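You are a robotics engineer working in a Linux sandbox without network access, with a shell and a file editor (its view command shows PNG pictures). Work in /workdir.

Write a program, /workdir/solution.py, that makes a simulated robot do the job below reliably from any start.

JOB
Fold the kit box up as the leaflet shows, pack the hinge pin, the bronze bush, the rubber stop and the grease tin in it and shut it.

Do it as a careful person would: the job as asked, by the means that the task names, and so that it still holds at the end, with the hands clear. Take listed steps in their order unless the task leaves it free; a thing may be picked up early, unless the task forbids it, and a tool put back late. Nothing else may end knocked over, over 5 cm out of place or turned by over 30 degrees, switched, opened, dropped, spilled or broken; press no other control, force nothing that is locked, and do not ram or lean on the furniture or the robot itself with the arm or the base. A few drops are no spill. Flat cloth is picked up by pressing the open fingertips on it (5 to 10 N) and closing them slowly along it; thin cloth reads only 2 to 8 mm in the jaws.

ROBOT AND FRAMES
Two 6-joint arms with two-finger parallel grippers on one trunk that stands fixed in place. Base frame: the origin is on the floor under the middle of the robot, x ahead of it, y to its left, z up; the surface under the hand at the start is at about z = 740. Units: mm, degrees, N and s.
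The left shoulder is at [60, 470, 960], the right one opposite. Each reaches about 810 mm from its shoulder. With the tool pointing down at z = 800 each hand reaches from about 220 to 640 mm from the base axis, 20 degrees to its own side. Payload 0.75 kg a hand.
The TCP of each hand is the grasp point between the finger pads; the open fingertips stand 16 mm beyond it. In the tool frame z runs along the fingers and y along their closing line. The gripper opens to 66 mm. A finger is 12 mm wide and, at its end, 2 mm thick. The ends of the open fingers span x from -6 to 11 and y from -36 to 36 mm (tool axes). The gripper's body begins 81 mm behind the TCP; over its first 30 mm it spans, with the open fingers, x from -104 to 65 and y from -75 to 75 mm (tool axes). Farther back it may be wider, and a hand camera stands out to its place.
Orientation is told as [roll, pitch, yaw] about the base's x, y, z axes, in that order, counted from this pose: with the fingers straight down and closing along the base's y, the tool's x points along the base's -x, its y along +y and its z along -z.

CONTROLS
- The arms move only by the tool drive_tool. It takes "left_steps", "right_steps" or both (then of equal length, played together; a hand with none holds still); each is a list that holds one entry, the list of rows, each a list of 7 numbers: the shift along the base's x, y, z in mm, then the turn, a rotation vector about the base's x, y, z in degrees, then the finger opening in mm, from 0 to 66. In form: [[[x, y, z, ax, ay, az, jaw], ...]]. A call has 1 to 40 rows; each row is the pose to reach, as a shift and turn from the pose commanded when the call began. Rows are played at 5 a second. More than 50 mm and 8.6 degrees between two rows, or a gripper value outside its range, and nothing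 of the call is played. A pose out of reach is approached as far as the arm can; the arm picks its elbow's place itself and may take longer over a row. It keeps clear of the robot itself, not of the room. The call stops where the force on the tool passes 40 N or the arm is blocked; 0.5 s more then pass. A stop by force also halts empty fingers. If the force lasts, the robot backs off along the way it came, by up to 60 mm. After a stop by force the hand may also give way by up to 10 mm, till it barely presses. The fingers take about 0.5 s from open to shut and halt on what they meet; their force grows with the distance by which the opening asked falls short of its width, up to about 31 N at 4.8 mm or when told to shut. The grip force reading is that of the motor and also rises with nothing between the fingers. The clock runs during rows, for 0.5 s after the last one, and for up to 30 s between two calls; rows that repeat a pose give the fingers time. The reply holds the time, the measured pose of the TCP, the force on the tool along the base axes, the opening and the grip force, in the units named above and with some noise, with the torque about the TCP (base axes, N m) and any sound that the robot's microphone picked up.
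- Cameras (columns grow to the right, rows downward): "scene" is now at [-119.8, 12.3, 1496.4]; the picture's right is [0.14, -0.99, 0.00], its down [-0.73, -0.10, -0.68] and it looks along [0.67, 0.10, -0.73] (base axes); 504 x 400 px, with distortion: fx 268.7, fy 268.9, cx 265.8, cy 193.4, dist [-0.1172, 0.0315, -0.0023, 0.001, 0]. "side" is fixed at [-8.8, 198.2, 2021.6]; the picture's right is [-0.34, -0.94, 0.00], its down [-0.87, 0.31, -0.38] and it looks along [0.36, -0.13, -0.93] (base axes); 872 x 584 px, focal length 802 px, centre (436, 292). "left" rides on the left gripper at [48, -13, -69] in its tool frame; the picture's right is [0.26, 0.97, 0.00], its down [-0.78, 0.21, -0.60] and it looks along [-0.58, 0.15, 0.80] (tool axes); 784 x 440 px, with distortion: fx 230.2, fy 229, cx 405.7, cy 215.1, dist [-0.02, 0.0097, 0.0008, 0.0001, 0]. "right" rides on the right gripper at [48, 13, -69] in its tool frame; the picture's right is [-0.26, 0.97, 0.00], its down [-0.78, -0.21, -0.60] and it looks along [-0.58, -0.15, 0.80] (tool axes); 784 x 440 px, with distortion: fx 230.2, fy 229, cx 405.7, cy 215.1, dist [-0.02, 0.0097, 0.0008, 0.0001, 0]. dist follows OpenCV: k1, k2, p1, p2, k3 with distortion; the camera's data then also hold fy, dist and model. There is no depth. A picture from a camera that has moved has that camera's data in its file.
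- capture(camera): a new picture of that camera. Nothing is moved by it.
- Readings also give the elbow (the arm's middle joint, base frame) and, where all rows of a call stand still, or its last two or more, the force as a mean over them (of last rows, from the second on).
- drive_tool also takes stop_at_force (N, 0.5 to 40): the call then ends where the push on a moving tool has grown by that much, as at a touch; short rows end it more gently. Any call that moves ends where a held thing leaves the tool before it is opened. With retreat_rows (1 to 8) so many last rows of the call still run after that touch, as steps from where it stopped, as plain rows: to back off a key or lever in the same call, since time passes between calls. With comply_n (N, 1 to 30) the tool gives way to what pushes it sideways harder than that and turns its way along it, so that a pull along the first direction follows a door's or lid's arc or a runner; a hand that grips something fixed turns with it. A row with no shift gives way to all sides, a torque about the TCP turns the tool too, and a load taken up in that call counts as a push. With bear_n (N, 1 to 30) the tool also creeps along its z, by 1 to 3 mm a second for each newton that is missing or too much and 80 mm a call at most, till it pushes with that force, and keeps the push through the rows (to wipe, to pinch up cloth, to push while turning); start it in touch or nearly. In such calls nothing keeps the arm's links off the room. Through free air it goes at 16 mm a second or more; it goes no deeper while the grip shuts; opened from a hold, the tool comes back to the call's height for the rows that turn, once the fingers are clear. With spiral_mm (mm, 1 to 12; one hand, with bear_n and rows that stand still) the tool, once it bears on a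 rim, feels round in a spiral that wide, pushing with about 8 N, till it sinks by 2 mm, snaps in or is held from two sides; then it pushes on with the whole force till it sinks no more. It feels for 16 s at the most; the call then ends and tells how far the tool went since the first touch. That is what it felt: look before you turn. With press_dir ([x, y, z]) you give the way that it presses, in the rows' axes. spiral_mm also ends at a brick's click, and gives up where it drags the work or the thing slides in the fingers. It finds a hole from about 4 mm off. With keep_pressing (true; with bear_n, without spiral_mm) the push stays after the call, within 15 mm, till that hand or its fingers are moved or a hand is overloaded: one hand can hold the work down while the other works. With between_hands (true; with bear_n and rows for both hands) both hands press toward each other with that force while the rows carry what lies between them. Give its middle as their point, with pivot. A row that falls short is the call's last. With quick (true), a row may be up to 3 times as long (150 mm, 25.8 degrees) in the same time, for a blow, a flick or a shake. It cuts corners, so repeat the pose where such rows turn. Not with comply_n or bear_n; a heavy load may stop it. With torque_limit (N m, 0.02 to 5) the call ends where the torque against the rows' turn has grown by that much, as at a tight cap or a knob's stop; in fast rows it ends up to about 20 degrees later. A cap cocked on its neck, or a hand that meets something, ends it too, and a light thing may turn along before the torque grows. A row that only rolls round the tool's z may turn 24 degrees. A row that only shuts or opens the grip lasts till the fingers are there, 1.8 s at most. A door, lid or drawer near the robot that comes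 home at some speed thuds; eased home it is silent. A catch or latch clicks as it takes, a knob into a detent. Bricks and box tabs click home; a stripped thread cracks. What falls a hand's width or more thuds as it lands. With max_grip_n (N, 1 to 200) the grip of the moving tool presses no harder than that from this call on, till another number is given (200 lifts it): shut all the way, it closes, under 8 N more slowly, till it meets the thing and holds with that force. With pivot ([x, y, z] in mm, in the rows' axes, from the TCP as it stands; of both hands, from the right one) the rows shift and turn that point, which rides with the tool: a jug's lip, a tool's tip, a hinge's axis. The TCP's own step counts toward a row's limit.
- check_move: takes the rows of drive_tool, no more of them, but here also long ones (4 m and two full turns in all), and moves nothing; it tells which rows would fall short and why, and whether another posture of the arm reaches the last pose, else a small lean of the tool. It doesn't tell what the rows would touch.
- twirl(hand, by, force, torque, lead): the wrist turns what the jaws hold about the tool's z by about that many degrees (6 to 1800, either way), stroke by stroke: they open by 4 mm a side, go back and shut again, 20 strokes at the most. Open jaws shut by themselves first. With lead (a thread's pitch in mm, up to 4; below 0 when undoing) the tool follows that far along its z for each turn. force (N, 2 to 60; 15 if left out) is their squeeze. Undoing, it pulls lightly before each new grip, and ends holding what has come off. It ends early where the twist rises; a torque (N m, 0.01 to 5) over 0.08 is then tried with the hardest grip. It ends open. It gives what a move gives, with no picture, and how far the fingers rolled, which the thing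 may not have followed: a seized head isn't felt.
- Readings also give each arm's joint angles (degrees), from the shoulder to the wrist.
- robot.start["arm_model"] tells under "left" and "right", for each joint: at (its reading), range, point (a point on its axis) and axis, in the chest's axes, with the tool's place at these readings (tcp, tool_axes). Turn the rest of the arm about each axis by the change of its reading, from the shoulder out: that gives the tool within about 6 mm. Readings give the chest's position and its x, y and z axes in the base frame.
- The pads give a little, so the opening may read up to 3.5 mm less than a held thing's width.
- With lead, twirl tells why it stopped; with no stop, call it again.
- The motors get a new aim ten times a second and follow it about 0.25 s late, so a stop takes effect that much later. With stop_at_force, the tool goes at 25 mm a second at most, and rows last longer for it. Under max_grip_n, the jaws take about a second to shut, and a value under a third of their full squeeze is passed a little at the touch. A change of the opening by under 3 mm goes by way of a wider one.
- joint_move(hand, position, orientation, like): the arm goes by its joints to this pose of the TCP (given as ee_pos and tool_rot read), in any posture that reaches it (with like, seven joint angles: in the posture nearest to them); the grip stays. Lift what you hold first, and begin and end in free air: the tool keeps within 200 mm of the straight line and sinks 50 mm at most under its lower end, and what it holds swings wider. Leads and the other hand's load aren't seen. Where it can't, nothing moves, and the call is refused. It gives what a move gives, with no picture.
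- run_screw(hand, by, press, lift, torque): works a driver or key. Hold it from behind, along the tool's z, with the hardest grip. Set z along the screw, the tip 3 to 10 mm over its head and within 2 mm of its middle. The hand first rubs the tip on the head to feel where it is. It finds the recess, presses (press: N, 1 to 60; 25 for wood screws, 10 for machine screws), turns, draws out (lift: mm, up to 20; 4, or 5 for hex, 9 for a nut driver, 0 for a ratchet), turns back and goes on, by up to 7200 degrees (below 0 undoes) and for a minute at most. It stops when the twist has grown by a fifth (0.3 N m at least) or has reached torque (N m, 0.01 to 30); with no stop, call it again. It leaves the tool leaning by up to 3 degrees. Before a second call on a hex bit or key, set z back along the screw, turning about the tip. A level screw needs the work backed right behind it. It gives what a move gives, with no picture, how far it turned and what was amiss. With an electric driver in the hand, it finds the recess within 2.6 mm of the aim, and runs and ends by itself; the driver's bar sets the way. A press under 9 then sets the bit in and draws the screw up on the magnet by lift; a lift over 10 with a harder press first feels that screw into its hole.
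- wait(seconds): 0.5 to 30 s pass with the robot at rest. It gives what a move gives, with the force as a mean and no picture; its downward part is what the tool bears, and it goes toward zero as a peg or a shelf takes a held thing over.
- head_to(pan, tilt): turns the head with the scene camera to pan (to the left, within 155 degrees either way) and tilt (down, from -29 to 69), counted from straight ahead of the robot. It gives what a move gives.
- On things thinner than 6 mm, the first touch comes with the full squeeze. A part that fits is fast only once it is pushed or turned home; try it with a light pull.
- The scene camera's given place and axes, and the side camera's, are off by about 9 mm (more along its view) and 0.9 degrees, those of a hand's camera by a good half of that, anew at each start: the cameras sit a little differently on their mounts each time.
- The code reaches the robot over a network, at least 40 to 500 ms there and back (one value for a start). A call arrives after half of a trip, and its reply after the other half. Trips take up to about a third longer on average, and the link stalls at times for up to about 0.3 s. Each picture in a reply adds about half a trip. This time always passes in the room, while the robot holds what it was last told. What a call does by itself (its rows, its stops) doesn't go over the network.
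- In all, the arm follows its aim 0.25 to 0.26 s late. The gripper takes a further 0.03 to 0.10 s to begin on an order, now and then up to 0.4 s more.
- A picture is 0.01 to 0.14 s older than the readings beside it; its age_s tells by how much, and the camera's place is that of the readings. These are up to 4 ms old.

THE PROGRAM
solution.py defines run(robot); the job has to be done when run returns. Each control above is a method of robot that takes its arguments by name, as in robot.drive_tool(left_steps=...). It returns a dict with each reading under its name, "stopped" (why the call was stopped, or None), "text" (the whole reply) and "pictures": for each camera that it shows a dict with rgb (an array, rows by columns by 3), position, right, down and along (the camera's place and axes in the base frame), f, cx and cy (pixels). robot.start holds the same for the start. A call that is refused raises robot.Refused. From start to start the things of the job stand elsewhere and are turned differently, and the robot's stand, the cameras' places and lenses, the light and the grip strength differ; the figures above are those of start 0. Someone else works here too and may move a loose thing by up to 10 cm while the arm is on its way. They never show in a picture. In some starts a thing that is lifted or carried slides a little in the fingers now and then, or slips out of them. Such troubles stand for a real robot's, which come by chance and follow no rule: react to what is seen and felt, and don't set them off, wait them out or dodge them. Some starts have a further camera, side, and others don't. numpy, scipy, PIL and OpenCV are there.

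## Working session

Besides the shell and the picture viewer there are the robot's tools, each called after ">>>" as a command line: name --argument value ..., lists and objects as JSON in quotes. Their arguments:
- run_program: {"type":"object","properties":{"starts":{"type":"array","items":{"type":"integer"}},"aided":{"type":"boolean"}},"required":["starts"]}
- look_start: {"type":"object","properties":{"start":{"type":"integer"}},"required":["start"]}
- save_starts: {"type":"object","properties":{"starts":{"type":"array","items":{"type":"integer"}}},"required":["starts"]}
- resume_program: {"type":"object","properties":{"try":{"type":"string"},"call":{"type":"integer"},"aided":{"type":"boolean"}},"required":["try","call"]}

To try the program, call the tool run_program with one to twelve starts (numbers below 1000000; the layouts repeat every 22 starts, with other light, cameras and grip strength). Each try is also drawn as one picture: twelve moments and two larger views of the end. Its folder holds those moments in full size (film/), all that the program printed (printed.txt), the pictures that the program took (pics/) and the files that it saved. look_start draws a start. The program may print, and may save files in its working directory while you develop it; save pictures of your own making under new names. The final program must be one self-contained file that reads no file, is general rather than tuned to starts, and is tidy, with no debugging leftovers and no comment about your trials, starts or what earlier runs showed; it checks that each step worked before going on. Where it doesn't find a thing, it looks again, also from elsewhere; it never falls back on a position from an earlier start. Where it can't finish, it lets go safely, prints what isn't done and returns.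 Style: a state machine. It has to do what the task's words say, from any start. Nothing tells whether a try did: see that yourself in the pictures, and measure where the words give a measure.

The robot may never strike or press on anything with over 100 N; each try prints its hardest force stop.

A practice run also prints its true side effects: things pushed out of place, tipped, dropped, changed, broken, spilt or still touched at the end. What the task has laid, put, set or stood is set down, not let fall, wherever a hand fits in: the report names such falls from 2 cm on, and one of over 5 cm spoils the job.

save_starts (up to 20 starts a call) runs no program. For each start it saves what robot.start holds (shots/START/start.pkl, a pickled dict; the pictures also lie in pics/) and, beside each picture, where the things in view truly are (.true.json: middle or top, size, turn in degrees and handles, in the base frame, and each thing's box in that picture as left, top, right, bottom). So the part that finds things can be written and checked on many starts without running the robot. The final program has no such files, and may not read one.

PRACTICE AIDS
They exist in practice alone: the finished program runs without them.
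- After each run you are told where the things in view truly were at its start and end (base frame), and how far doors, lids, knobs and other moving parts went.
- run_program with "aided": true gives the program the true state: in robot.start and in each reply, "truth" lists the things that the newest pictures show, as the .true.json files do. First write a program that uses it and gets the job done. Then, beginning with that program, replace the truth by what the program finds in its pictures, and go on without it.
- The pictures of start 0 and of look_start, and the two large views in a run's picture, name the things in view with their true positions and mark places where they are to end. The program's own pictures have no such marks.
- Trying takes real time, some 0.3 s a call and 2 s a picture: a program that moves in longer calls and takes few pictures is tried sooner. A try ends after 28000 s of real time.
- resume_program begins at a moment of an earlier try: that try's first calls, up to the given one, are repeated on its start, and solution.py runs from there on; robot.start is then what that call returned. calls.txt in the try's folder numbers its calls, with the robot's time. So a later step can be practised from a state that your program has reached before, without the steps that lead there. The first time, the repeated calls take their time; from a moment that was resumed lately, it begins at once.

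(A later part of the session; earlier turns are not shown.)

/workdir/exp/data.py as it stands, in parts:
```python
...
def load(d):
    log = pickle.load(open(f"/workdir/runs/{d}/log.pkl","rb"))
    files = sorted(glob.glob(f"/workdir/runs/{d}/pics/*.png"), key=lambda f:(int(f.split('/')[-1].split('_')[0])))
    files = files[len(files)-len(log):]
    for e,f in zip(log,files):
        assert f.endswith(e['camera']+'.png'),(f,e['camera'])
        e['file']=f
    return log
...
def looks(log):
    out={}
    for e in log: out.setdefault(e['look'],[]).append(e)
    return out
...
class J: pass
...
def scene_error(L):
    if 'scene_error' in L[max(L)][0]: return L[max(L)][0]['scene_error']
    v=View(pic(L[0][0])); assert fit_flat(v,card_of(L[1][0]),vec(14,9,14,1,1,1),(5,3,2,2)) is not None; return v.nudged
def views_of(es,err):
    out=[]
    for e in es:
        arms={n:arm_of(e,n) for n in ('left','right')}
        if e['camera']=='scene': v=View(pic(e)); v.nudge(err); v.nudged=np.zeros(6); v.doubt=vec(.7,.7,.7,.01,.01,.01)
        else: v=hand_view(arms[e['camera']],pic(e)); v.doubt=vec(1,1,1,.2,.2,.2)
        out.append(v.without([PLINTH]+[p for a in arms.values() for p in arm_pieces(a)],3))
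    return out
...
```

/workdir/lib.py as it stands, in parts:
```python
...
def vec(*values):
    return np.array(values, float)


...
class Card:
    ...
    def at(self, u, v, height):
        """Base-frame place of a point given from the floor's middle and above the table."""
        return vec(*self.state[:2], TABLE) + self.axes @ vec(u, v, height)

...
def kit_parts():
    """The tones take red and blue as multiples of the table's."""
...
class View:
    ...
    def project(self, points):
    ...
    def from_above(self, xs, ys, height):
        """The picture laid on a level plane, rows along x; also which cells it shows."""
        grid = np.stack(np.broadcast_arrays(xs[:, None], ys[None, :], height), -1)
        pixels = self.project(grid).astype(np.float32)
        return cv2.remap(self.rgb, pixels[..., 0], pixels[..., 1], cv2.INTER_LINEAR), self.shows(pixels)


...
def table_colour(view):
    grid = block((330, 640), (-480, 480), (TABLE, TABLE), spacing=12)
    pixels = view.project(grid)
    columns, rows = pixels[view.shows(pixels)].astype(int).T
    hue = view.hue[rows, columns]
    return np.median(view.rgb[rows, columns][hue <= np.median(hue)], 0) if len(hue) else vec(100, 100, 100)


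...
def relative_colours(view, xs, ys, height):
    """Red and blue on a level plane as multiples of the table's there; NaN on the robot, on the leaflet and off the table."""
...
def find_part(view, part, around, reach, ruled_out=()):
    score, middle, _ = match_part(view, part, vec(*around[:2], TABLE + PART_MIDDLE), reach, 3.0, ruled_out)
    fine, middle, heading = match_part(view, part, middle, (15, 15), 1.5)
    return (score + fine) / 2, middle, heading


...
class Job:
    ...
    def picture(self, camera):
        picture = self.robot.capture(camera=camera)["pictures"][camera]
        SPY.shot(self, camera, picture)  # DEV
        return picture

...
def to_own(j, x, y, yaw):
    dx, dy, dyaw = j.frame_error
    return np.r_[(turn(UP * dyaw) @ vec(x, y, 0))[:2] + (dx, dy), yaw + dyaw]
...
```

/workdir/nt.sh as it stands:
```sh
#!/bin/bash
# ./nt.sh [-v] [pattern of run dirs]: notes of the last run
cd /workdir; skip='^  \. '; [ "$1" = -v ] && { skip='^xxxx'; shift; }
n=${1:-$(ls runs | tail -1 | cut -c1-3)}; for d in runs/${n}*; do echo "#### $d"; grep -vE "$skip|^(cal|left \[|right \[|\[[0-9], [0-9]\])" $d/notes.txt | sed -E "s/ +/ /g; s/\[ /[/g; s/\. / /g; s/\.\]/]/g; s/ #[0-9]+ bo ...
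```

```bash
cd /workdir && sed -n 330,645p src/40_job.py; cat src/50_states.py
```

```text
        self.come_near({arm: pinch(start, level, 66)})
        self.hold(arm, pinch(start, level, 66), 21)
        t = self.brief(arm, stance)  # DEV
        body.play({arm: [arm.goal.with_jaw(53)] * 4}, max_grip_n=11)
        t += self.brief(arm, stance)  # DEV
        inner, span = stance.place(arm.pose, -1)[0], arm.opening
        rolls = np.r_[level - 1, 1, 0, -2:-37:-2.6]
        body.play({arm: [pinch(inner, roll, span - roll ** 2 / 260).with_jaw(38 if roll < 1 else 53) for roll in rolls]})
        note("  .", stance.lean, t, arm.opening)  # DEV
        body.move(arm, [arm.pose.with_jaw(arm.opening + 6)], max_grip_n=200)
        self.withdraw(arm)

    def overfold(self, panel, along, angle, spot, dwell):
        """Folds a loosened panel far enough over, and for long enough, that it springs back to upright."""
        arm = self.arm_for(panel)
        helper, angles = self.other(arm), np.r_[24:angle - 5:14.5, angle, angle, angle]

        def poses(stance):
            return [stance.pose(stance.panel.depth + 6, 4, 0, 66, 1)] + fold_path(stance, angles, 0)

        stance = self.stance(arm, panel, along, self.own_side(arm), poses, 20)
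        self.come_near({helper: self.holding(helper, *spot), arm: poses(stance)[0]})
        path = poses(stance)
        hold = self.steadying(helper, *spot, path, {panel: angle})
        self.hold(helper, hold, against=1.5 * unit((path[6].tip - hold.tip) * LEVEL))
        SPY.stance = stance  # DEV
        self.descend(arm, path[0])
        self.body.follow(arm, path[1:], most=20)
        self.body.wait(dwell)
        self.say(f"over {stance.lean}", arm, stance)  # DEV
        self.body.move(arm, fold_path(stance, np.linspace(angle, 0.5 * angle, 6), 0), step=10)
        if "side" in panel:
            self.body.move(arm, [stance.pose(-15, 36, 0, 30, -1), stance.pose(8, 36, 0, 20, -1)], step=8)
        self.withdraw(arm)
        self.withdraw(helper)

    def fold_ear(self, ear, spot, last, dwell):
        arm, poses = self.arm_for(ear), partial(ear_path, first=self.card[ear], last=last)
        helper, camera = self.other(arm), self.own_side(arm)
        stance = self.stance(arm, PANELS[ear].parent, 73 * camera[1], camera, poses, 22)
        self.come_near({arm: poses(stance)[0], helper: self.holding(helper, *spot)})
        path = poses(stance)
        self.hold(helper, self.steadying(helper, *spot, path))
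        self.descend(arm, path[0])
        SPY.stance = stance  # DEV
        self.body.follow(arm, path[1:])
        self.body.wait(dwell)
        self.say(f"ear {stance.lean}", arm, stance)  # DEV
        self.body.move(arm, path[:-7:-1], step=10, rest=0)
        self.withdraw(arm)
        self.withdraw(helper)

    def hold_for_front(self):
        """One hand holds the floor down while the other pushes both sides quite upright."""
        arm, helper, stance = self.front_arm, self.lid_arm, Stance(self.card, "front", 0, -U, 0)
        self.come_near({arm: raise_path(stance)[0], helper: self.holding(helper, 0, 50)})
        self.hold(helper, self.holding(helper, 0, 50), against=self.card.axes @ V * -2)
        SPY.stance = None  # DEV
        for side in (1, -1):
            self.swing({arm: stance.pose(-25, 75, 35, 0, along=128 * side)})
            self.descend(arm, stance.pose(-25, 32, 35, 0, along=128 * side))
            self.body.follow(arm, [stance.pose(-25, 32, 35, 0, along=way * side) for way in (108, 101, 101)])
            self.body.move(arm, [stance.pose(-25, height, 35, 0, along=120 * side) for height in (32, 75)])
        SPY.stance = stance  # DEV
        return stance

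    def raise_front(self, stance):
        arm, path = self.front_arm, raise_path(stance)
        self.swing({arm: path[0].shifted(75 * UP)})
        self.descend(arm, path[0])
        self.say("stood", arm, stance)  # DEV
        self.body.follow(arm, path)
        self.body.move(arm, [stance.pose(20, 85, 35, 0), stance.pose(75, 75, 35, 0), stance.pose(80, 110, 35, 66)])
        self.look([arm], [FRONT_RAISED])
        self.say("raised", arm, stance)  # DEV

    def crease_rim(self, stance):
        arm, path = self.front_arm, brake_path(stance)
        self.body.move(arm, [stance.pose(55, 105, 35, 66), stance.pose(48, 60, 35, 66), path[0].with_jaw(66)])
        self.body.settle(arm)
        self.body.move(arm, path[:1], rest=4)
        self.say("  . shut", arm, stance)  # DEV
        self.body.follow(arm, path[1:], only=UP)
        self.body.wait(5)
        self.say("dwelt", arm, stance)  # DEV
        self.body.move(arm, [path[3].pushing(), path[3].pushing().with_jaw(66)], rest=2)
        self.body.move(arm, [stance.pose(45, 100, 10, 66), stance.pose(80, 110, 35, 66)])
        self.look([arm], [RIM_CREASED])
        self.say("free", arm, stance)  # DEV

    def roll_front(self, stance):
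        arm, body, path = self.front_arm, self.body, roll_path(stance)
        out = np.interp(self.card["front"], (30, 45), (70, 46))
        body.move(arm, [stance.pose(out + 8, 90, 10, 66, 1), stance.pose(out, 10, 10, 66, 1), stance.pose(out - 15, 6, 35, 66, 1)])
        body.settle(arm)
        body.heard = ""
        body.follow(arm, path[:4])
        body.follow(arm, path[4:], only=UP)
        self.say("rolled", arm, stance)  # DEV
        path = lock_path(stance)
        for pose in path + path[2:] * 2:
            if body.heard.count("click") < 2:
                body.follow(arm, [pose])
                body.wait(1)
        if "click" in body.heard:
            self.card.state, self.card.fixed = self.card.folded(FRONT_LOCKED).state, tuple(HELD_BY_TABS)
        self.say("locked", arm, stance)  # DEV
        body.move(arm, [stance.pose(0, 20, 10, 66), stance.pose(15, 75, 20, 66)], rest=2)

    def lock_front(self):
        self.card.fixed = ()
        stance, card = self.hold_for_front(), self.card
        for _ in range(3):
            if card["rim"] + card["inner"] < 55:
                (self.crease_rim if card["front"] > 25 else self.raise_front)(stance)
        if card["rim"] + card["inner"] < 55:
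            raise Trouble("the rim is not creased")
        self.roll_front(stance)
        self.withdraw(self.front_arm)
        self.withdraw(self.lid_arm)

    def raise_back(self):
        arm, helper = self.lid_arm, self.front_arm
        stance = Stance(self.card, "back", 0, -U, 22)
        approach = partial(flap_approach, stance, *(self.card[crease] for crease in ("back", "lid", "flap")))
        self.come_near({arm: approach()[0], helper: self.holding_inside(helper)})
        self.hold(helper, self.holding_inside(helper), 14)
        SPY.stance = stance  # DEV
        self.descend(arm, approach()[0])
        self.body.move(arm, approach()[1:], step=6, rest=3)
        self.say(f"gripped {stance.lean}", arm, stance)  # DEV
        self.body.move(arm, [arm.eased(pose) for pose in hoist_path(stance, self.card["back"])], step=12)
        self.body.wait(10)
        self.say("top", arm, stance)  # DEV
        self.body.move(arm, [arm.eased(pose) for pose in flap_path(stance)], step=12)
        self.say("flap", arm, stance)  # DEV
        self.body.move(arm, [flap_grip(stance, 45, 0, 55), flap_grip(stance, 45, 0, 55, jaw=50)], rest=2)
        self.body.move(arm, [arm.eased(arm.goal.shifted(-40 * arm.goal.axes[:, 2]))])
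        self.swing({arm: watching(arm)})
        self.withdraw(helper)

    # ------------------------------------------------------------ carrying parts

    def clearance(self, arm, pose, things):
        """The room, in mm, that a hand coming down on a pose leaves to the card, other things and the arm's limits."""
        room = min(arm.room(pose), arm.room(pose.shifted(30 * UP)))
        if room < 5:
            return room - 50
        fingers, palm = hand_points(pose)
        palm = np.vstack([palm + UP * height for height in (0, 30, 60, 90)])
        return min(*gaps_to_card(fingers[fingers[:, 2] > TABLE + 18], self.card).values(), things.query(fingers)[0].min() - 2,
                   min(gaps_to_card(palm, self.card).values()) - 12, things.query(palm, distance_upper_bound=30)[0].min() - 12,
                   gap_to_plinth(pose) - 15, palm[:, 2].min() - TABLE - 15, 2 * room - 4, 12) + min(room, 40) / 40

    def plan_carry(self, part, target, headings):
        """The arm, its hand's (heading, lean, roll) at the part and at the target, and the width in the jaws; or None."""
        things = cKDTree(np.vstack([self.part_points(but=part), self.leaflet]))
        leans, rolls = (0, 10, -10, 20, -20, 30, -30, 38, -38, 46), (0, 13, -13, 26, -26) if part.width < 20 else (0,)
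        arms = sorted(self.body.arms, key=lambda arm: np.linalg.norm(arm.shoulder - part.middle))
        best, plan = -8, None
        for arm, lean, roll in product(arms, leans, rolls):
            cost = abs(lean) / 8 + abs(roll) / 3
            if 12 - cost > best:
                pick = max((self.clearance(arm, grasping(part.middle, heading, lean, roll, self.gape(part, width)), things)
                            - (width - part.width) / 3, heading, width) for heading, width in part.holds())
                put = max((self.clearance(arm, grasping(target, heading, lean, roll, pick[2] + 10), things), heading)
                          for heading in headings)
                if min(pick[0], put[0]) - cost > best:
                    best, plan = min(pick[0], put[0]) - cost, Carry(arm, (pick[1], lean, roll), (put[1], lean, roll), pick[2])
        return plan

    def gape(self, part, width):
        return min(66, width + (14 if self.in_box(part.middle) else 28))

    def pick_up(self, part, plan):
        """Looks at a part from close by and takes it. `plan` gives the way to carry it from where it lies."""
        body, carry = self.body, plan()
        if not carry:
            raise Trouble(f"the {part.name} is out of reach")
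        arm, seen = carry.arm, part.middle
        self.swing({arm: arm.eased(grasping(part.middle + 70 * UP, *carry.pick, 66))})
        if not self.spot(part, [self.view(arm)], 0.6):
            part.rule_out()
        carry = part.middle is not None and np.linalg.norm(part.middle - seen) < 20 and plan()
        if not carry or carry.arm is not arm:
            raise Trouble(f"the {part.name} is not where it was")
        wide, grip = (grasping(part.middle, *carry.pick, jaw) for jaw in (self.gape(part, carry.width), carry.width))
        self.swing({arm: arm.eased(wide.shifted(55 * UP))})
        body.move(arm, [wide], step=10)
        body.settle(arm)
        body.move(arm, [wide.pushing(-2 * UP), grip.pushing(-3 * UP).with_jaw(0)], rest=3)
        note("grasp", arm.name, vec(*carry.pick), vec(*carry.put), carry.width, arm.opening)  # DEV
        note("  . tips", arm.pose.tip[2] - TABLE, arm.force)  # DEV
        if arm.opening < LEAST_HOLD:
            raise Trouble(f"the fingers missed the {part.name}")
        body.load = Load(part, arm, grip.with_jaw(0))
        body.move(arm, [arm.eased(body.load.origin.shifted(20 * UP))], step=8, rest=0)
        return carry

    def set_down(self, pose):
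        """Lowers what is carried till it stands, opens the fingers a little and lifts them away."""
        body, (part, arm, _) = self.body, self.body.load
        body.settle(arm)
        body.move(arm, [pose.pushing(-2 * UP)], step=4)
        if arm.opening < LEAST_HOLD:
            raise Trouble(f"the {part.name} has left the fingers")
        body.load = None
        body.move(arm, [pose.with_jaw(min(66, arm.opening + 12))], rest=2)
        body.move(arm, [arm.eased(arm.goal.shifted(UP * height)) for height in (30, 75)], step=12, rest=0)
        body.move(arm, [arm.goal.with_jaw(66)], rest=2)

    def carry(self, part, target, headings):
        """Picks a part up, sets it down with its middle at `target` and looks whether it lies there."""
        arm, pick, put, width = self.pick_up(part, partial(self.plan_carry, part, target, headings))
        down = grasping(target, *put, width).with_jaw(0)
        self.swing({arm: down.shifted(12 * UP)})
        self.set_down(down)
        part.middle, part.heading = target, part.heading + put[0] - pick[0]
        if not self.spot(part, [self.view(arm)], 0.35, reach=25):
            part.middle = None
            raise Trouble(f"the {part.name} is not where it was set down")

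    def workplace_gap(self, points):
        """How far points lie from where the card is to be slid and folded."""
        here = self.card.state[:3]
        taken = [self.card.moved(here + part * (self.workplace - here)).surface() for part in np.linspace(0.15, 1, 6)]
        taken.append(block((-20, 20), (-215, 340), (0, 0)) @ self.card.moved(self.workplace).axes.T + self.workplace)
        return cKDTree(np.vstack(taken)[:, :2]).query(points[:, :2])[0]

    def in_the_way(self):
        return [part for part in self.loose_parts if self.workplace_gap(part.points()).min() < 12]

    def set_aside(self, part):
        spots = block((370, 540), (300, 450), (TABLE + PART_MIDDLE,) * 2, spacing=15) * vec(1, np.sign(part.middle[1]), 1)
        things = np.vstack([self.part_points(but=part), self.leaflet])
        free = np.minimum(self.workplace_gap(spots), cdist(spots, things).min(1)) - part.length / 2
        spot = spots[np.argmax(np.minimum(free, 40) - np.linalg.norm(spots - part.middle, axis=1) / 20)]
        self.carry(part, spot, range(0, 360, 20))

    def make_room(self):
        self.set_aside(self.in_the_way()[0])

    def fetch_out(self, part):
        """Slides the box away from a part that lies too close to it, and sets the part down farther out."""
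        u, v, _ = self.card.local(part.middle)
        self.slide(self.workplace + self.card.axes @ vec(-45 * np.sign(u), 70 if v < -76 else -90, 0))
        self.watch(())
        self.set_aside(part)

    def pack(self, part):
        target = self.card.at(part.spot[0], part.spot[1] * self.card.hand, 3 + PART_MIDDLE)
        headings = self.card.state[2] + np.arange(0, 360, 180 if part.length > 60 else 20)
        if self.in_box(part.middle) or self.plan_carry(part, target, headings):
            self.carry(part, target, headings)
            part.packed = self.in_box(part.middle)
        else:
            self.fetch_out(part)

    # ------------------------------------------------------------ shutting

    def flap_is_inside(self):
        _, v, height = self.card.local(self.card.point("flap", 0, 308.5))
        return v > -76 and height < 47

    def looks_shut(self, views):
        """Whether the views bear out the shut box, and better than one whose lid stands a little open."""
        shut, *ajar = (track(views, self.card.folded({**LID_SHUT, **gap}).stiffened()) for gap in ({}, {"lid": 90}, LID_AJAR))
        note("shut?", [(round(s.evidence), int(s.sure)) for s in (shut, *ajar)])  # DEV
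        return shut.sure and all(shut.evidence > sighting.evidence for sighting in ajar)

    def lower_lid(self, back, front):
        """One hand stops the box from sliding; the other stands the back wall up and folds the lid most of the way."""
        arm, helper = self.lid_arm, self.front_arm
        self.come_near({helper: front.pose(12, 38, 55, 0)})
        self.descend(helper, front.pose(12, 38, 55, 0))
        self.body.move(helper, [front.pose(2, 38, 55, 0)], step=4)
        self.swing({arm: back.pose(200, 170, 70, 66, -1)})
        self.body.go(arm, back.pose(190, 120, 70, 66, -1))
        self.body.move(arm, [back.pose(120, 76, 70, 66, -1)])
        self.body.settle(arm)
        SPY.stance = back  # DEV
        self.body.follow(arm, [lid_push(back, wall, lid, push=(-force, 0)) for wall, lid, force in (
            (47, 5, 0), (58, 8, 1), (70, 12, 1.5), (81, 16, 2), (90, 25, 3), (90, 38, 3), (90, 50, 3), (90, 60, 3), (90, 68, 3))], most=5)
        self.look([helper], [{"back": 90, "lid": 65}])
        self.say("lowered", arm, back)  # DEV

    def tuck_flap(self, back, front):
        arm, helper = self.lid_arm, self.front_arm
        SPY.stance = front  # DEV
        self.body.move(helper, [front.pose(32, 58, 55, 0), front.pose(32, 105, 55, 0), flap_push(front, 68, 25)])
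        self.body.settle(helper)
        self.body.follow(helper, [flap_push(front, 68, flap) for flap in (55, 75, 95, 110, 110)], most=9)
        self.say("bent", helper, front)  # DEV
        self.body.play({helper: [flap_push(front, lid, 178 - lid).pushing(helper.goal.push) for lid in (70, 72, 74, 76, 78, 78)],
                        arm: [lid_push(back, 90, lid).pushing(arm.goal.push) for lid in (70, 72, 74, 76, 78, 81)]})
        self.say("tucked", helper, front)  # DEV
        self.body.move(helper, [front.pose(10, 62, 55, 0), front.pose(10, 100, 45, 0), front.pose(-25, 95, 35, 0)], step=8)
        self.body.move(arm, [lid_push(back, 90, 84, push=(-3, -1))], step=4)

    def shut(self):
        arm, helper = self.lid_arm, self.front_arm
        back, front = (Stance(self.card, panel, 0, -U, 0) for panel in ("back", "front"))
        ajar = self.flap_is_inside()
        if ajar:
            self.come_near({helper: front.pose(-25, 70, 35, 0)})
            self.descend(helper, front.pose(-25, 95, 35, 0))
        else:
            self.lower_lid(back, front)
            self.tuck_flap(back, front)
        self.body.follow(helper, [front.pose(-25, height, 35, 0) for height in (70, 60, 54, 52.5)], only=UP)
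        self.body.wait(15)
        self.say("pressed", helper, front)  # DEV
        if not ajar:
            self.body.move(arm, [back.pose(15, 50, 20, 66, 1), back.pose(50, 90, 20, 66, 1)], step=6)
            self.withdraw(arm)
        self.withdraw(helper)


# ---------------------------------------------------------------- the state machine

State = namedtuple("State", "goal reached act tries needs expected", defaults=((), ()))

PINCHES = {"far side": (-60, -V, 15), "near side": (-15, -V, 15), "inner": (0, -U, 8),
           "far wing": (30, V, 17), "near wing": (15, V, 17), "flap": (0, -U, 17)}
EARS = {"near back ear": ((10, 10), 163, 4, 90), "far back ear": ((-10, 10), 163, 4, 90),
        "near front ear": ((0, 10), 155, 0.5, 78), "far front ear": ((0, 10), 155, 0.5, 78)}


def work_states(job):
    """The states in their order. `needs` are states that must still hold, `expected` the folds that acting may leave."""
    found = State("parts found", lambda: all(part.middle is not None for part in job.parts), job.search, 3)
    placed = State("box within reach", job.in_place, job.bring_to_place, 6)
    ready = (found, State("room made for folding", lambda: not job.in_the_way(), job.make_room, 10), placed)

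    def loosened(panel, slack=0):
        *how, least = PINCHES[panel]
        return State(f"{panel} loosened", lambda: job.card.slope(panel) > least - slack, partial(job.loosen, panel, *how), 7,
                     ready, [{panel: least + 4}])

    def side_up(end, spot):
        side = f"{end} side"
        return State(f"{side} up", lambda: job.card[side] > 70, partial(job.overfold, side, -15, 154, spot, 12), 4,
                     (*ready, loosened(side, 4)), [{side: 82, f"{end} front ear": -30, f"{end} back ear": -30}])

    def ear_in(ear):
        *how, least = EARS[ear]
        return State(f"{ear} in", lambda: job.card[ear] > least, partial(job.fold_ear, ear, *how), 4, ready, [{ear: least + 8}])

    def wing_in(wing, spot):
        return State(f"{wing} in", lambda: job.card[wing] > 89, partial(job.overfold, wing, 20, 160, spot, 10), 4,
                     (*ready, loosened(wing, 4)), [{wing: 97}])

    def packed(part):
        return State(f"{part.name} packed", lambda: part.packed, partial(job.pack, part), 10, (found, placed))

    def back_up(least_flap):
        return State("back wall up and flap in", lambda: job.card["back"] > 25 and job.card["flap"] > least_flap, job.raise_back, 4,
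                     (*ready, loosened("flap", 4)), BACK_RAISED)

    return [State("card found", lambda: job.card_seen, job.survey, 3),
            *map(loosened, PINCHES),
            side_up("near", (45, 35)), side_up("far", (-40, 35)),
            *map(ear_in, EARS),
            State("front wall locked", lambda: job.locked, job.lock_front, 4, (*ready, loosened("inner", 4)), [FRONT_SPRUNG, RIM_CREASED]),
            wing_in("near wing", (40, 150)), wing_in("far wing", (-30, 150)),
            back_up(38),
            *map(packed, job.parts),
            State("lid shut", lambda: job.seen_shut, job.shut, 4, (placed, back_up(0)), [LID_SHUT, LID_AJAR, LID_SPRUNG])]


class Machine:
    """Goes round check, act and look until the last state's goal is seen; trouble leads by way of letting go."""

    def __init__(self, robot):
        self.job, self.refused = Job(robot), robot.Refused
        self.states, self.tries, self.mishaps = work_states(self.job), Counter(), 0
        self.state = self.states[0]

    def check(self):
        while self.states and self.states[0].reached():
            self.states.pop(0)
        if not self.states:
            return None
        for self.state in (*self.states[0].needs, self.states[0]):
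            if not self.state.reached():
                break
            del self.tries[self.state.goal]
        self.tries[self.state.goal] += 1
        return self.act if self.tries[self.state.goal] <= self.state.tries else self.give_up

    def act(self):
        self.state.act()
        return self.look

    def look(self):
        self.job.watch(self.state.expected)
        self.mishaps = 0
        return self.check

    def let_go(self):
        self.job.let_go()
        return self.look

    def give_up(self):
        print("Not done:", ", ".join(state.goal for state in self.states))

    def run(self):
        phase = self.check
        while phase:
            try:
                phase = phase()
            except (Trouble, self.refused) as trouble:
                print(f"{self.state.goal}: {trouble}")
                note("TROUBLE", str(trouble)[:90])  # DEV
                self.mishaps += 1
                phase = self.let_go if self.mishaps < 5 else self.give_up


def run(robot):
    Machine(robot).run()
```

```bash
cd /workdir && cat exp/data.py exp/t17.py exp/t11.py; cat exp/full.py; sed -n 1,200p exp/dev.py
```

```text
import pickle, glob, numpy as np, cv2, sys
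sys.path.insert(0,'/workdir')
from lib import *
def load(d):
    log = pickle.load(open(f"/workdir/runs/{d}/log.pkl","rb"))
    files = sorted(glob.glob(f"/workdir/runs/{d}/pics/*.png"), key=lambda f:(int(f.split('/')[-1].split('_')[0])))
    files = files[len(files)-len(log):]
    for e,f in zip(log,files):
        assert f.endswith(e['camera']+'.png'),(f,e['camera'])
        e['file']=f
    return log
def pic(e): return dict(e['data'], rgb=cv2.imread(e['file'])[...,::-1].copy())
def arm_of(e,name):
    a=Arm.__new__(Arm); a.name=name; a.side=1 if name=='left' else -1; a.shoulder=vec(60,470*a.side,960)
    a.joints,a.opening,a.errors,a.mount_error,a.mount=e['arms'][name]; return a
def looks(log):
    out={}
    for e in log: out.setdefault(e['look'],[]).append(e)
    return out
if __name__=='__main__':
    for k,es in looks(load(sys.argv[1])).items(): print(k,es[0]['tag'],''.join(e['camera'][0] for e in es),end=' | ')
class J: pass
def truth_of(es, guess):
    fresh={}
    for e in es: fresh.update(e['true'])
    j=J(); j.frame_error=es[0]['frame_error']; c=true_card(fresh,guess); c.state[:3]=to_own(j,*c.state[:3])
    known=set().union(*[e['angles'] for e in es]); return c,known
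def card_of(e):
    c=Card(0,0,0,e['hand']); c.state[:]=e['state']; return c
def scene_error(L):
    if 'scene_error' in L[max(L)][0]: return L[max(L)][0]['scene_error']
    v=View(pic(L[0][0])); assert fit_flat(v,card_of(L[1][0]),vec(14,9,14,1,1,1),(5,3,2,2)) is not None; return v.nudged
def views_of(es,err):
    out=[]
    for e in es:
        arms={n:arm_of(e,n) for n in ('left','right')}
        if e['camera']=='scene': v=View(pic(e)); v.nudge(err); v.nudged=np.zeros(6); v.doubt=vec(.7,.7,.7,.01,.01,.01)
        else: v=hand_view(arms[e['camera']],pic(e)); v.doubt=vec(1,1,1,.2,.2,.2)
        out.append(v.without([PLINTH]+[p for a in arms.values() for p in arm_pieces(a)],3))
    return out
def draw(views,card,S=2):
    row=[]
    for v in views:
        c=Contours(v,card); sup=c.support(); scene=v.light.shape[1]<600
        x0,y0,k=(166,140,3) if scene else (100,0,1)
        im=v.picture['rgb'][...,::-1].copy(); im[v.hidden>0,0]=120
        im=cv2.resize(im[y0:y0+360//k,x0:x0+600//k],None,fx=k*S,fy=k*S,interpolation=cv2.INTER_CUBIC)
        for p,s,n in zip(c.pixels,sup,c.sense[:,0]):
            cv2.circle(im,tuple(int(x) for x in ((p-(x0,y0)+.5)*k*S-.5).round()),1,(0,0,255) if s<.45 else (255,255,0) if n else (0,255,0),-1)
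        row.append(im if scene else im[::-1,::-1])
    return np.hstack(row+[row[0]*0]*(3-len(row)))
def job_at(d, name):
    """An offline Job as it was at a mark."""
    import base64
    log=load(d); n,s=pickle.load(open(f'/workdir/runs/{d}/marks.pkl','rb'))[name]
    class R: Refused=KeyError; start=pickle.load(open('/workdir/shots/0/start.pkl','rb'))
    spy=Spy(R()); j=Job(spy); restore(j,base64.b64encode(pickle.dumps((name,n,s))))
    if j.leaflet is None: j.leaflet=find_leaflet(views_of([log[0]],j.scene_error)[0])
    return j
from data import *
import lib, os
from multiprocessing import Pool
def one(d):
    log=load(d); L=looks(log); err=scene_error(L); out=[]; true={}
    for k,es in L.items():
        for e in es: true.update(e['true'])
        tag=es[0]['tag'] or 'xx'
        if not es[0]['frame_error'] or not re.search(sys.argv[2],tag) or (tag!='cafo0' and k+1 in L and L[k+1][0]['tag']==tag): continue
        j=J(); j.frame_error=es[0]['frame_error']
        for e,v in zip(es,views_of(es,err)):
            v=v.without(truth_of(es,card_of(L[k+1][0]))[0].walls(),1)
            for p in kit_parts():
                at=to_own(j,*true[p.name]['centre'][:2],0); ro=[at+vec(a,b,0) for a in (-20,0,20) for b in (-20,0,20)]
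                vis=v.shows(v.project(vec(*at[:2],750)+block((-25,25),(-25,25),(0,0)))).all()
                f=find_part(v,p,(480,0),(300,620),ro)
                out.append((e['camera']=='scene',p.name,find_part(v,p,at,(9,9))[0] if vis else np.nan,f[0],f"{d[2:3]}/{d[9:]}:{k}{e['camera'][0]}@{f[1][0]:.0f},{f[1][1]:.0f}"))
    return out
if __name__=='__main__':
    R=sum(Pool(2).map(one,[d for d in sorted(os.listdir('../runs')) if re.search(sys.argv[1],d)]),[])
    for sc in (True,False):
        for p in kit_parts():
            r=[x for x in R if x[0]==sc and x[1]==p.name]; t=np.array([x[2] for x in r]); f=np.array([x[3] for x in r])
            print('scene' if sc else 'hand',p.name,np.isfinite(t).sum(),'true',(100*np.nanpercentile(t,(0,10,50))).round(),'false',(100*np.percentile(f,(50,90,100))).round(),[r[i][4] for i in np.argsort(-f)[:3]])
from data import *
import os
for d in sorted(os.listdir('../runs')):
    if d[:3] not in sys.argv[1:]: continue
    L=looks(load(d)); err=scene_error(L); out=[]
    for k,es in L.items():
        e=es[0]; parts=[p for p in kit_parts() if short(p.name+' packed')==(e['tag'] or 'x')[:-1]]
        if not parts or e['camera']=='scene': continue
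        p=parts[0]; t=e['true'].get(p.name)
        if not t: continue
        j=J(); j.frame_error=e['frame_error']; at=to_own(j,*t['centre'][:2],t['yaw']); v=views_of(es[:1],err)[0]; r=(25,25) if t['centre'][2]>752 else (130,130)
        s0=find_part(v,p,at,r)[0]; s,m,h=find_part(v.without(card_of(e).walls(),1),p,at,r); out.append(f"{p.name.split()[1][0]}{100*s0:.0f}>{100*s:.0f}/{np.linalg.norm((m-at)[:2]):.0f}")
    print(d,' '.join(out))
UNTIL = None; MOST = 2


import pickle, time, traceback
np.set_printoptions(suppress=True, linewidth=220, precision=1)
_NOTES = []
def note(*a):
    _NOTES.append(" ".join(f"{x:.1f}" if isinstance(x, float) else str(x) for x in a))
    if globals().get("OFFLINE"): print(_NOTES[-1])
class Spy:
    def __init__(s, robot):
        s._r = robot; s.start = robot.start; s.Refused = robot.Refused; s.log = []; s.true = {}; s.n = 0; s.calls = []; s.abort = True; s.marks = {}; s.t = 0; s._eat(robot.start)
        global SPY; SPY = s
        if globals().get("RESUME"):
            dummy = dict(position=np.zeros(3), right=vec(1, 0, 0), down=vec(0, 1, 0), along=UP)
            s.start = dict(s.start if "left_ee_pos" in s.start else robot.wait(seconds=0.5), pictures=dict(left=dummy, right=dummy))
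    def _eat(s, r):
        s.fresh = {t["name"]: t for t in r.get("truth") or []}; s.true.update(s.fresh)
    def __getattr__(s, k):
        def f(**kw):
            r = getattr(s._r, k)(**kw); s.n += 1; s._eat(r); s.last = r; s.t = r.get('t', s.t)
            if k != "check_move":
                for l in r["text"].split("\n"):
                    if not l.startswith(("t:", "left_", "right_", "chest", "head", "taken", "stops so far", "left joints allow", "right joints allow")): note("  . " * ("left the tool" in l) + f"!{s.n}:", l.replace("; the commanded pose is now the measured one", "")[:160])
            return r
        return f
    def angles(s, hand=1):
        out = {}
        for n, t in s.fresh.items():
            if "now" in t:
                n = n[8:].replace("left", "near" if hand > 0 else "far").replace("right", "far" if hand > 0 else "near").replace("lid wing", "wing").replace("lid flap", "flap").replace("wall top", "rim").replace(" wall", "")
                out[n] = t["now"]
        return out
    def tell(s, hand=1):
        b = s.fresh.get("kit box", {})
        return f"#{s.n} box {b.get('centre')} {b.get('yaw')} tilt {b.get('tilt')} " + " ".join(f"{k}={v:.0f}" for k, v in sorted(s.angles(hand).items()) if abs(v) > 1.5)
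    def shot(s, j, camera, picture):
        c = j.card
        if not s.log or s.log[-1]["n"] != s.n - 1: s.looks = s.__dict__.get("looks", -1) + 1; s.batch = {}
        s.batch.update(s.fresh)
        s.log.append(dict(camera=camera, data={k: v for k, v in picture.items() if k != "rgb"}, n=s.n, true=dict(s.fresh), angles=s.angles(c.hand if c else 1), state=None if c is None else c.state.copy(), hand=c and c.hand, tag=s.__dict__.get("tag"), look=s.__dict__.get("looks", 0), frame_error=j.__dict__.get("frame_error"), scene_error=j.scene_error,
                          arms={a.name: (a.joints, a.opening, a.errors, a.mount_error, a.mount) for a in j.body.arms}))
    def save(s):
        pickle.dump(s.log, open("log.pkl", "wb")); pickle.dump(s.calls, open("calls.pkl", "wb")); open("notes.txt", "w").write("\n".join(_NOTES) + "\n")
def vet(arm, poses, other=None):
    return f"room {min(arm.room(p) for p in poses):.0f} q {arm.solve(poses[0]).round()} plinth {min(gap_to_plinth(p) for p in poses):.0f} table {min(hand_points(p)[1][:,2].min()-TABLE for p in poses):.0f}" + (f" hand {min(gap_between(p, other) for p in poses):.0f}" if other else "")
def mark(job, name):
    """Saves the job's state so that a later try can resume here."""
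    def plain(o):
        if isinstance(o, Arm): return ("Arm", o.name)
        if isinstance(o, list): return ("list", [plain(v) for v in o])
        if isinstance(o, Part): return ("Part", (o.name, o.middle, o.heading, o.packed))
        if isinstance(o, (Pose, Card)): return (type(o).__name__, dict(o.__dict__))
        if isinstance(o, dict): return ("dict", {k: plain(v) for k, v in o.items()})
        return ("", o)
    state = dict(job={k: plain(v) for k, v in job.__dict__.items() if k not in ("robot", "body")},
                 **{a.name: {k: plain(v) for k, v in a.__dict__.items()} for a in job.body.arms})
    SPY.marks[name] = (SPY.n, pickle.dumps(state)); SPY.tag = name
    pickle.dump(SPY.marks, open("marks.pkl", "wb"))
def restore(job, blob=None):
    blob = blob or globals().get("RESUME")
    if not blob: return None
    import base64
    name, SPY.n, state = pickle.loads(base64.b64decode(blob)); state = pickle.loads(state)
    def rich(o):
        kind, v = o
        if kind == "Arm": return getattr(job.body, v)
        if kind == "Part":
            p = next(p for p in job.parts if p.name == v[0]); p.middle, p.heading, p.packed = (*v[1:], False)[:3]; return p
        if kind == "list": return [rich(x) for x in v]
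        if kind == "dict": return {k: rich(x) for k, x in v.items()}
        if kind:
            x = globals()[kind].__new__(globals()[kind]); x.__dict__.update(v); return x
        return v
    for o, key in ((job, "job"), (job.body.left, "left"), (job.body.right, "right")):
        o.__dict__.update({k: rich(v) for k, v in state[key].items()})
    return name
def _say(j, tag, arm, stance):
    note(f"{tag} {stance.place(arm.pose, -1).round()} j{arm.opening:.0f} m{(arm.miss() @ j.card.axes).round()}", SPY.tell(j.card.hand, True))
Job.say = _say
def _brief(j, arm, st):
    o, i = st.place(arm.pose, 1), st.place(arm.pose, -1)
    return f"|{o[0] - st.panel.depth:+.0f} {i[0]:.0f} dh{o[1] - i[1]:.1f} F{arm.force[2]:.0f} "
Job.brief = _brief
def _trace(s, arm):
    st = s.__dict__.get("stance")
    if st and st.panel.name in s.traced: note(f"  . {st.place(arm.pose, 1).round()} j{arm.opening:.0f} m{(arm.miss() @ st.card.axes).round()} p{(arm.goal.push @ st.card.axes).round()}", s.tell(st.card.hand, True))
Spy.traced = ()
Spy.trace = _trace
def _tell(s, hand=1, changes=False):
    b = s.fresh.get("kit box"); a = s.angles(hand); old = s.__dict__.setdefault("told", {})
    show = {k: v for k, v in a.items() if abs(v - (old.get(k, 0) if changes else 0)) > 1.5}; old.update(show if changes else a)
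    short = lambda k: "".join(w[0] for w in k.split()) if " " in k else k
    return f"#{s.n} " + (f"box {b['centre'][0]:.0f},{b['centre'][1]:.0f},{b['yaw']:.0f} " + (f"TILT {b['tilt']} " if b['tilt'] else "") if b else "") + " ".join(f"{short(k)}={v:.0f}" for k, v in sorted(show.items()))
Spy.tell = _tell
CENTRES = {"floor": (0, 0), "front": (0, -101), "rim": (0, -129), "inner": (0, -156.5), "back": (0, 101), "lid": (0, 197), "flap": (0, 288.5)}
for _n, _s in (("near", -1), ("far", 1)): CENTRES.update({_n + " side": (116.2 * _s, 0), _n + " front ear": (116.3 * _s, -103), _n + " back ear": (116.3 * _s, 101), _n + " wing": (105 * _s, 201)})
def true_card(fresh, guess):
    from scipy.optimize import least_squares
    c = guess.folded(); seen = {}
    for n, t in fresh.items():
        if "now" in t or n == "kit box":
            n = n[8:].replace("left", "near" if c.hand > 0 else "far").replace("right", "far" if c.hand > 0 else "near").replace("lid wing", "wing").replace("lid flap", "flap").replace("wall top", "rim").replace(" wall", "") or "floor"
            if "ear" not in n and "wing" not in n: seen[n] = t["centre"]
            if n != "floor": c[n] = t["now"]
    def res(x):
        c.state[:3] = x; f = c.frames()
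        return np.concatenate([(f[n][0] @ vec(*CENTRES[n], 0) + f[n][1] - p)[:2] for n, p in seen.items()] + [(x - guess.state[:3]) * 1e-3])
    res(least_squares(res, guess.state[:3]).x); return c
def to_own(j, x, y, yaw):
    dx, dy, dyaw = j.frame_error
    return np.r_[(turn(UP * dyaw) @ vec(x, y, 0))[:2] + (dx, dy), yaw + dyaw]
def true_parts(j, parts):
    for p in parts:
        t = SPY.true.get(p.name)
        if t:
            x, y, p.heading = to_own(j, *t["centre"][:2], t["yaw"]); p.middle = vec(x, y, t["centre"][2])
def frame_error(j):
    c = true_card(SPY.true, j.card); dyaw = j.card.state[2] - c.state[2]
    j.frame_error = (*(j.card.state[:2] - (turn(UP * dyaw) @ vec(*c.state[:2], 0))[:2]), dyaw)
def _compare(s, j, sightings):
    s.fresh = s.batch; c = true_card(s.batch, j.card); d = j.card.state[:3] - to_own(j, *c.state[:3])
    bad = " ".join(f"{n}:{j.card[n]:.0f}/{c[n]:.0f}" for n in CREASES if abs(j.card[n] - c[n]) > 6)
    if bad or np.abs(d).max() > 2.5 or not any(x.sure for x in sightings): note("SEE", s.looks, d, [(round(x.evidence), int(x.sure)) for x in sightings], bad)
def _compare_part(s, j, p, score):
    t = s.true.get(p.name)
    if t and (p.middle is None or np.linalg.norm(p.middle[:2] - to_own(j, *t["centre"][:2], 0)[:2]) > 13): note("PART", s.looks, p.name, f"{score:.2f}", p.middle, t["centre"])
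Spy.compare = _compare; Spy.compare_part = _compare_part
def short(goal): return "".join(w[:2] for w in goal.split()[:3])
def own(j):
    old = SPY.__dict__.setdefault("owned", {}); show = {k: j.card[k] for k in CREASES if abs(j.card[k] - old.get(k, 0)) > 2.5}; old.update(show)
    return ",".join(f"{x:.0f}" for x in j.card.state[:3]) + " " + " ".join(f"{''.join(w[0] for w in k.split()) if ' ' in k else k}={v:.0f}" for k, v in show.items())
class Practice(Machine):
    def act(m):
        k = short(m.state.goal); i = sum(x[:-1] == k for x in SPY.marks)
        m.job.left_states = len(m.states); mark(m.job, k + str(min(i, 9))); m.at = SPY.n
        if k == UNTIL or (m.state.tries in (3, 4) and m.state.needs and m.tries[m.state.goal] > MOST): note("STOP at", SPY.tag); return None
        return super().act()
    def look(m):
        r = super().look(); note(f"== {SPY.tag}@{m.at}", own(m.job)); SPY.save(); return r
    def give_up(m): note("GAVE UP", m.state.goal)
def run(robot):
    m = Practice(Spy(robot)); j = m.job; t0 = time.time()
    try:
        if restore(j): m.states = m.states[-j.left_states:]; j.body.wait(0.5); j.leaflet = find_leaflet(j.view())
        m.run(); j.left_states = 1; mark(j, "end0"); j.body.wait(10); j.picture("scene")
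        note("END", "DONE" * (not m.states), f"t={SPY.t:.0f} real={time.time() - t0:.0f}", SPY.tell(j.card.hand))
    except Exception: note(traceback.format_exc(limit=-3)[-400:])
    finally: SPY.save()
```

```bash
cd /workdir && ./nt.sh 056_start34 | tail -70 | cut -c1-170
```

```text
== bawaup1@603 410,-48,-2 back=43 flap=51
TROUBLE the hinge pin is not where it was
== hipipa0@624 410,-48,-2 
PART 67 hinge pin 0.63 None [522.0, -364.0, 750.0]
PART 73 hinge pin 0.69 [531.8 -390 750 ] [522.0, -364.0, 750.0]
PART 74 hinge pin 0.27 [531.8 -390 750 ] [522.0, -364.0, 750.0]
== pafo1@636 409,-48,-2 
PART 75 hinge pin 0.58 [531.8 -390 750 ] [522.0, -364.0, 750.0]
TROUBLE the hinge pin is not where it was
== hipipa1@659 410,-48,-2 
PART 77 hinge pin 0.62 None [522.0, -364.0, 750.0]
PART 83 hinge pin 0.66 [264.8 95.7 750 ] [522.0, -364.0, 750.0]
PART 84 hinge pin 0.54 [264.8 95.7 750 ] [522.0, -364.0, 750.0]
== pafo2@671 409,-48,-2 
PART 85 hinge pin 0.69 [258.3 83.1 750 ] [522.0, -364.0, 750.0]
TROUBLE the hinge pin is not where it was
PART 86 hinge pin 0.58 [258.3 83.1 750 ] [522.0, -364.0, 750.0]
== hipipa2@694 409,-48,-2 
SEE 87 [0.9 2.6 0 ] [(113, 1)] 
PART 88 hinge pin 0.42 [258.3 83.1 750 ] [522.0, -364.0, 750.0]
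PART 88 bronze bush 0.83 [327.1 -378.2 750 ] [330.0, -391.0, 750.0]
PART 89 hinge pin 0.73 [259.9 127.9 750 ] [522.0, -364.0, 750.0]
TROUBLE the hinge pin is not where it was
PART 90 hinge pin 0.41 [259.9 127.9 750 ] [522.0, -364.0, 750.0]
== hipipa3@704 455,-141,-2 
PART 92 hinge pin 0.57 [259.9 127.9 750 ] [522.0, -364.0, 750.0]
== bowire3@729 412,-53,-2 
PART 94 hinge pin 0.36 [259.9 127.9 750 ] [522.0, -364.0, 750.0]
PART 94 bronze bush 0.86 [326.2 -379.9 750 ] [330.0, -391.0, 750.0]
PART 95 hinge pin 0.61 [261.2 161.4 750 ] [522.0, -364.0, 750.0]
TROUBLE the hinge pin is not where it was
PART 96 hinge pin 0.37 [261.2 161.4 750 ] [522.0, -364.0, 750.0]
== hipipa4@744 452,-142,-1 
PART 98 hinge pin 0.52 [261.2 161.4 750 ] [522.0, -364.0, 750.0]
== bowire4@768 410,-52,-2 
PART 99 hinge pin 0.36 [261.2 161.4 750 ] [522.0, -364.0, 750.0]
TROUBLE the hinge pin is not where it was
== hipipa5@784 409,-53,-2 back=40
PART 101 hinge pin 0.61 None [522.0, -364.0, 750.0]
PART 107 hinge pin 0.64 [264.9 99.1 750 ] [522.0, -364.0, 750.0]
PART 108 hinge pin 0.51 [264.9 99.1 750 ] [522.0, -364.0, 750.0]
== pafo3@794 409,-53,-2 
PART 109 hinge pin 0.70 [259 87.2 750 ] [522.0, -364.0, 750.0]
TROUBLE the hinge pin is not where it was
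PART 110 hinge pin 0.51 [259 87.2 750 ] [522.0, -364.0, 750.0]
== hipipa6@817 409,-53,-2 
SEE 111 [1.4 2.5 0 ] [(118, 1)] 
PART 112 hinge pin 0.44 [259 87.2 750 ] [522.0, -364.0, 750.0]
PART 113 hinge pin 0.71 [260 132.3 750 ] [522.0, -364.0, 750.0]
TROUBLE the hinge pin is not where it was
PART 114 hinge pin 0.36 [260 132.3 750 ] [522.0, -364.0, 750.0]
== hipipa7@827 453,-142,-2 
PART 116 hinge pin 0.49 [260 132.3 750 ] [522.0, -364.0, 750.0]
== bowire5@851 411,-52,-1 
PART 118 hinge pin 0.36 [260 132.3 750 ] [522.0, -364.0, 750.0]
PART 119 hinge pin 0.62 [260.8 157 750 ] [522.0, -364.0, 750.0]
TROUBLE the hinge pin is not where it was
PART 120 hinge pin 0.38 [260.8 157 750 ] [522.0, -364.0, 750.0]
== hipipa8@865 454,-141,-2 
PART 122 hinge pin 0.48 [260.8 157 750 ] [522.0, -364.0, 750.0]
== bowire6@889 413,-54,-1 
PART 123 hinge pin 0.33 [260.8 157 750 ] [522.0, -364.0, 750.0]
TROUBLE the hinge pin is not where it was
== hipipa9@903 413,-54,-1 
PART 125 hinge pin 0.61 None [522.0, -364.0, 750.0]
PART 131 hinge pin 0.61 [264.8 97.6 750 ] [522.0, -364.0, 750.0]
PART 132 hinge pin 0.53 [264.8 97.6 750 ] [522.0, -364.0, 750.0]
== pafo4@913 413,-54,-1 
GAVE UP hinge pin packed
END t=1840 real=2168  414,-53,0 ffe=90 fw=98 flap=52 front=90 inner=99 nfe=90 ns=91 nw=96 rim=80
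```

```bash
cd /workdir/exp && cat > t18.py <<'E'
from data import *
d=sys.argv[1]; name=sys.argv[2]; L=looks(load(d)); err=scene_error(L); true={}; rows=[]
p=[p for p in kit_parts() if name in p.name][0]
for k,es in L.items():
    for e in es: true.update(e['true'])
    if str(k) not in sys.argv[3:]: continue
    j=J(); j.frame_error=es[0]['frame_error']; t=true[p.name]; at=to_own(j,*t['centre'][:2],t['yaw'])
    v=views_of(es[:1],err)[0]
    xs,ys=at[0]+np.arange(-90,90,1.5),at[1]+np.arange(-90,90,1.5)
    rgb,_=v.from_above(xs,ys,750); tone=p.tone(*relative_colours(v,xs,ys,750))
    print(k,es[0]['camera'],es[0]['tag'],at,find_part(v,p,at,(130,130)),find_part(v,p,at,(9,9))[0],table_colour(v))
    g=np.clip(np.nan_to_num(tone,nan=-1)*150+100,0,255).astype(np.uint8)
    px=v.project(vec(*at[:2],750)[None])[0].astype(int); r=30 if es[0]['camera']=='scene' else 110
    crop=cv2.getRectSubPix(v.picture['rgb'],(2*r,2*r),tuple(map(float,px)))
    rows.append(np.vstack([cv2.resize(x,(300,300),interpolation=cv2.INTER_CUBIC) for x in (crop,np.clip(rgb,0,255).astype(np.uint8)[::-1,::-1],np.dstack([g]*3)[::-1,::-1])]))
cv2.imwrite('/tmp/a.png',np.hstack(rows)[...,::-1])
E
python3 t18.py 056_start34 pin 63 64 67 73 75
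```

```text
63 scene bawaup1 [ 518.2 -368.6  -26.8] (np.float32(0.96514475), array([ 517.4, -373.2,  750. ]), np.float64(-28.863514108389435)) 0.9649445 [110.4 104.8  97.3]
64 scene bawaup1 [ 518.2 -368.6  -26.8] (np.float32(0.16130531), array([ 397.3, -262.4,  750. ]), np.float64(5.221537922189537)) 0.030245636 [113.  107.1  99.6]
67 scene pafo1 [ 518.2 -368.6  -26.8] (np.float32(0.9664119), array([ 517.9, -373.5,  750. ]), np.float64(-28.799109670668226)) 0.966207 [111.9 106.1  98.6]
73 right pafo1 [ 518.2 -368.6  -26.8] (np.float32(0.31031084), array([ 564.4, -369. ,  750. ]), np.float64(63.130963638967856)) 0.1509034 [83.3 85.8 82.4]
75 right hipipa1 [ 518.2 -368.6  -26.8] (np.float32(0.61731017), array([ 522.7, -374.8,  750. ]), np.float64(-31.500000000000007)) 0.6168475 [75.3 78.1 74.9]
```

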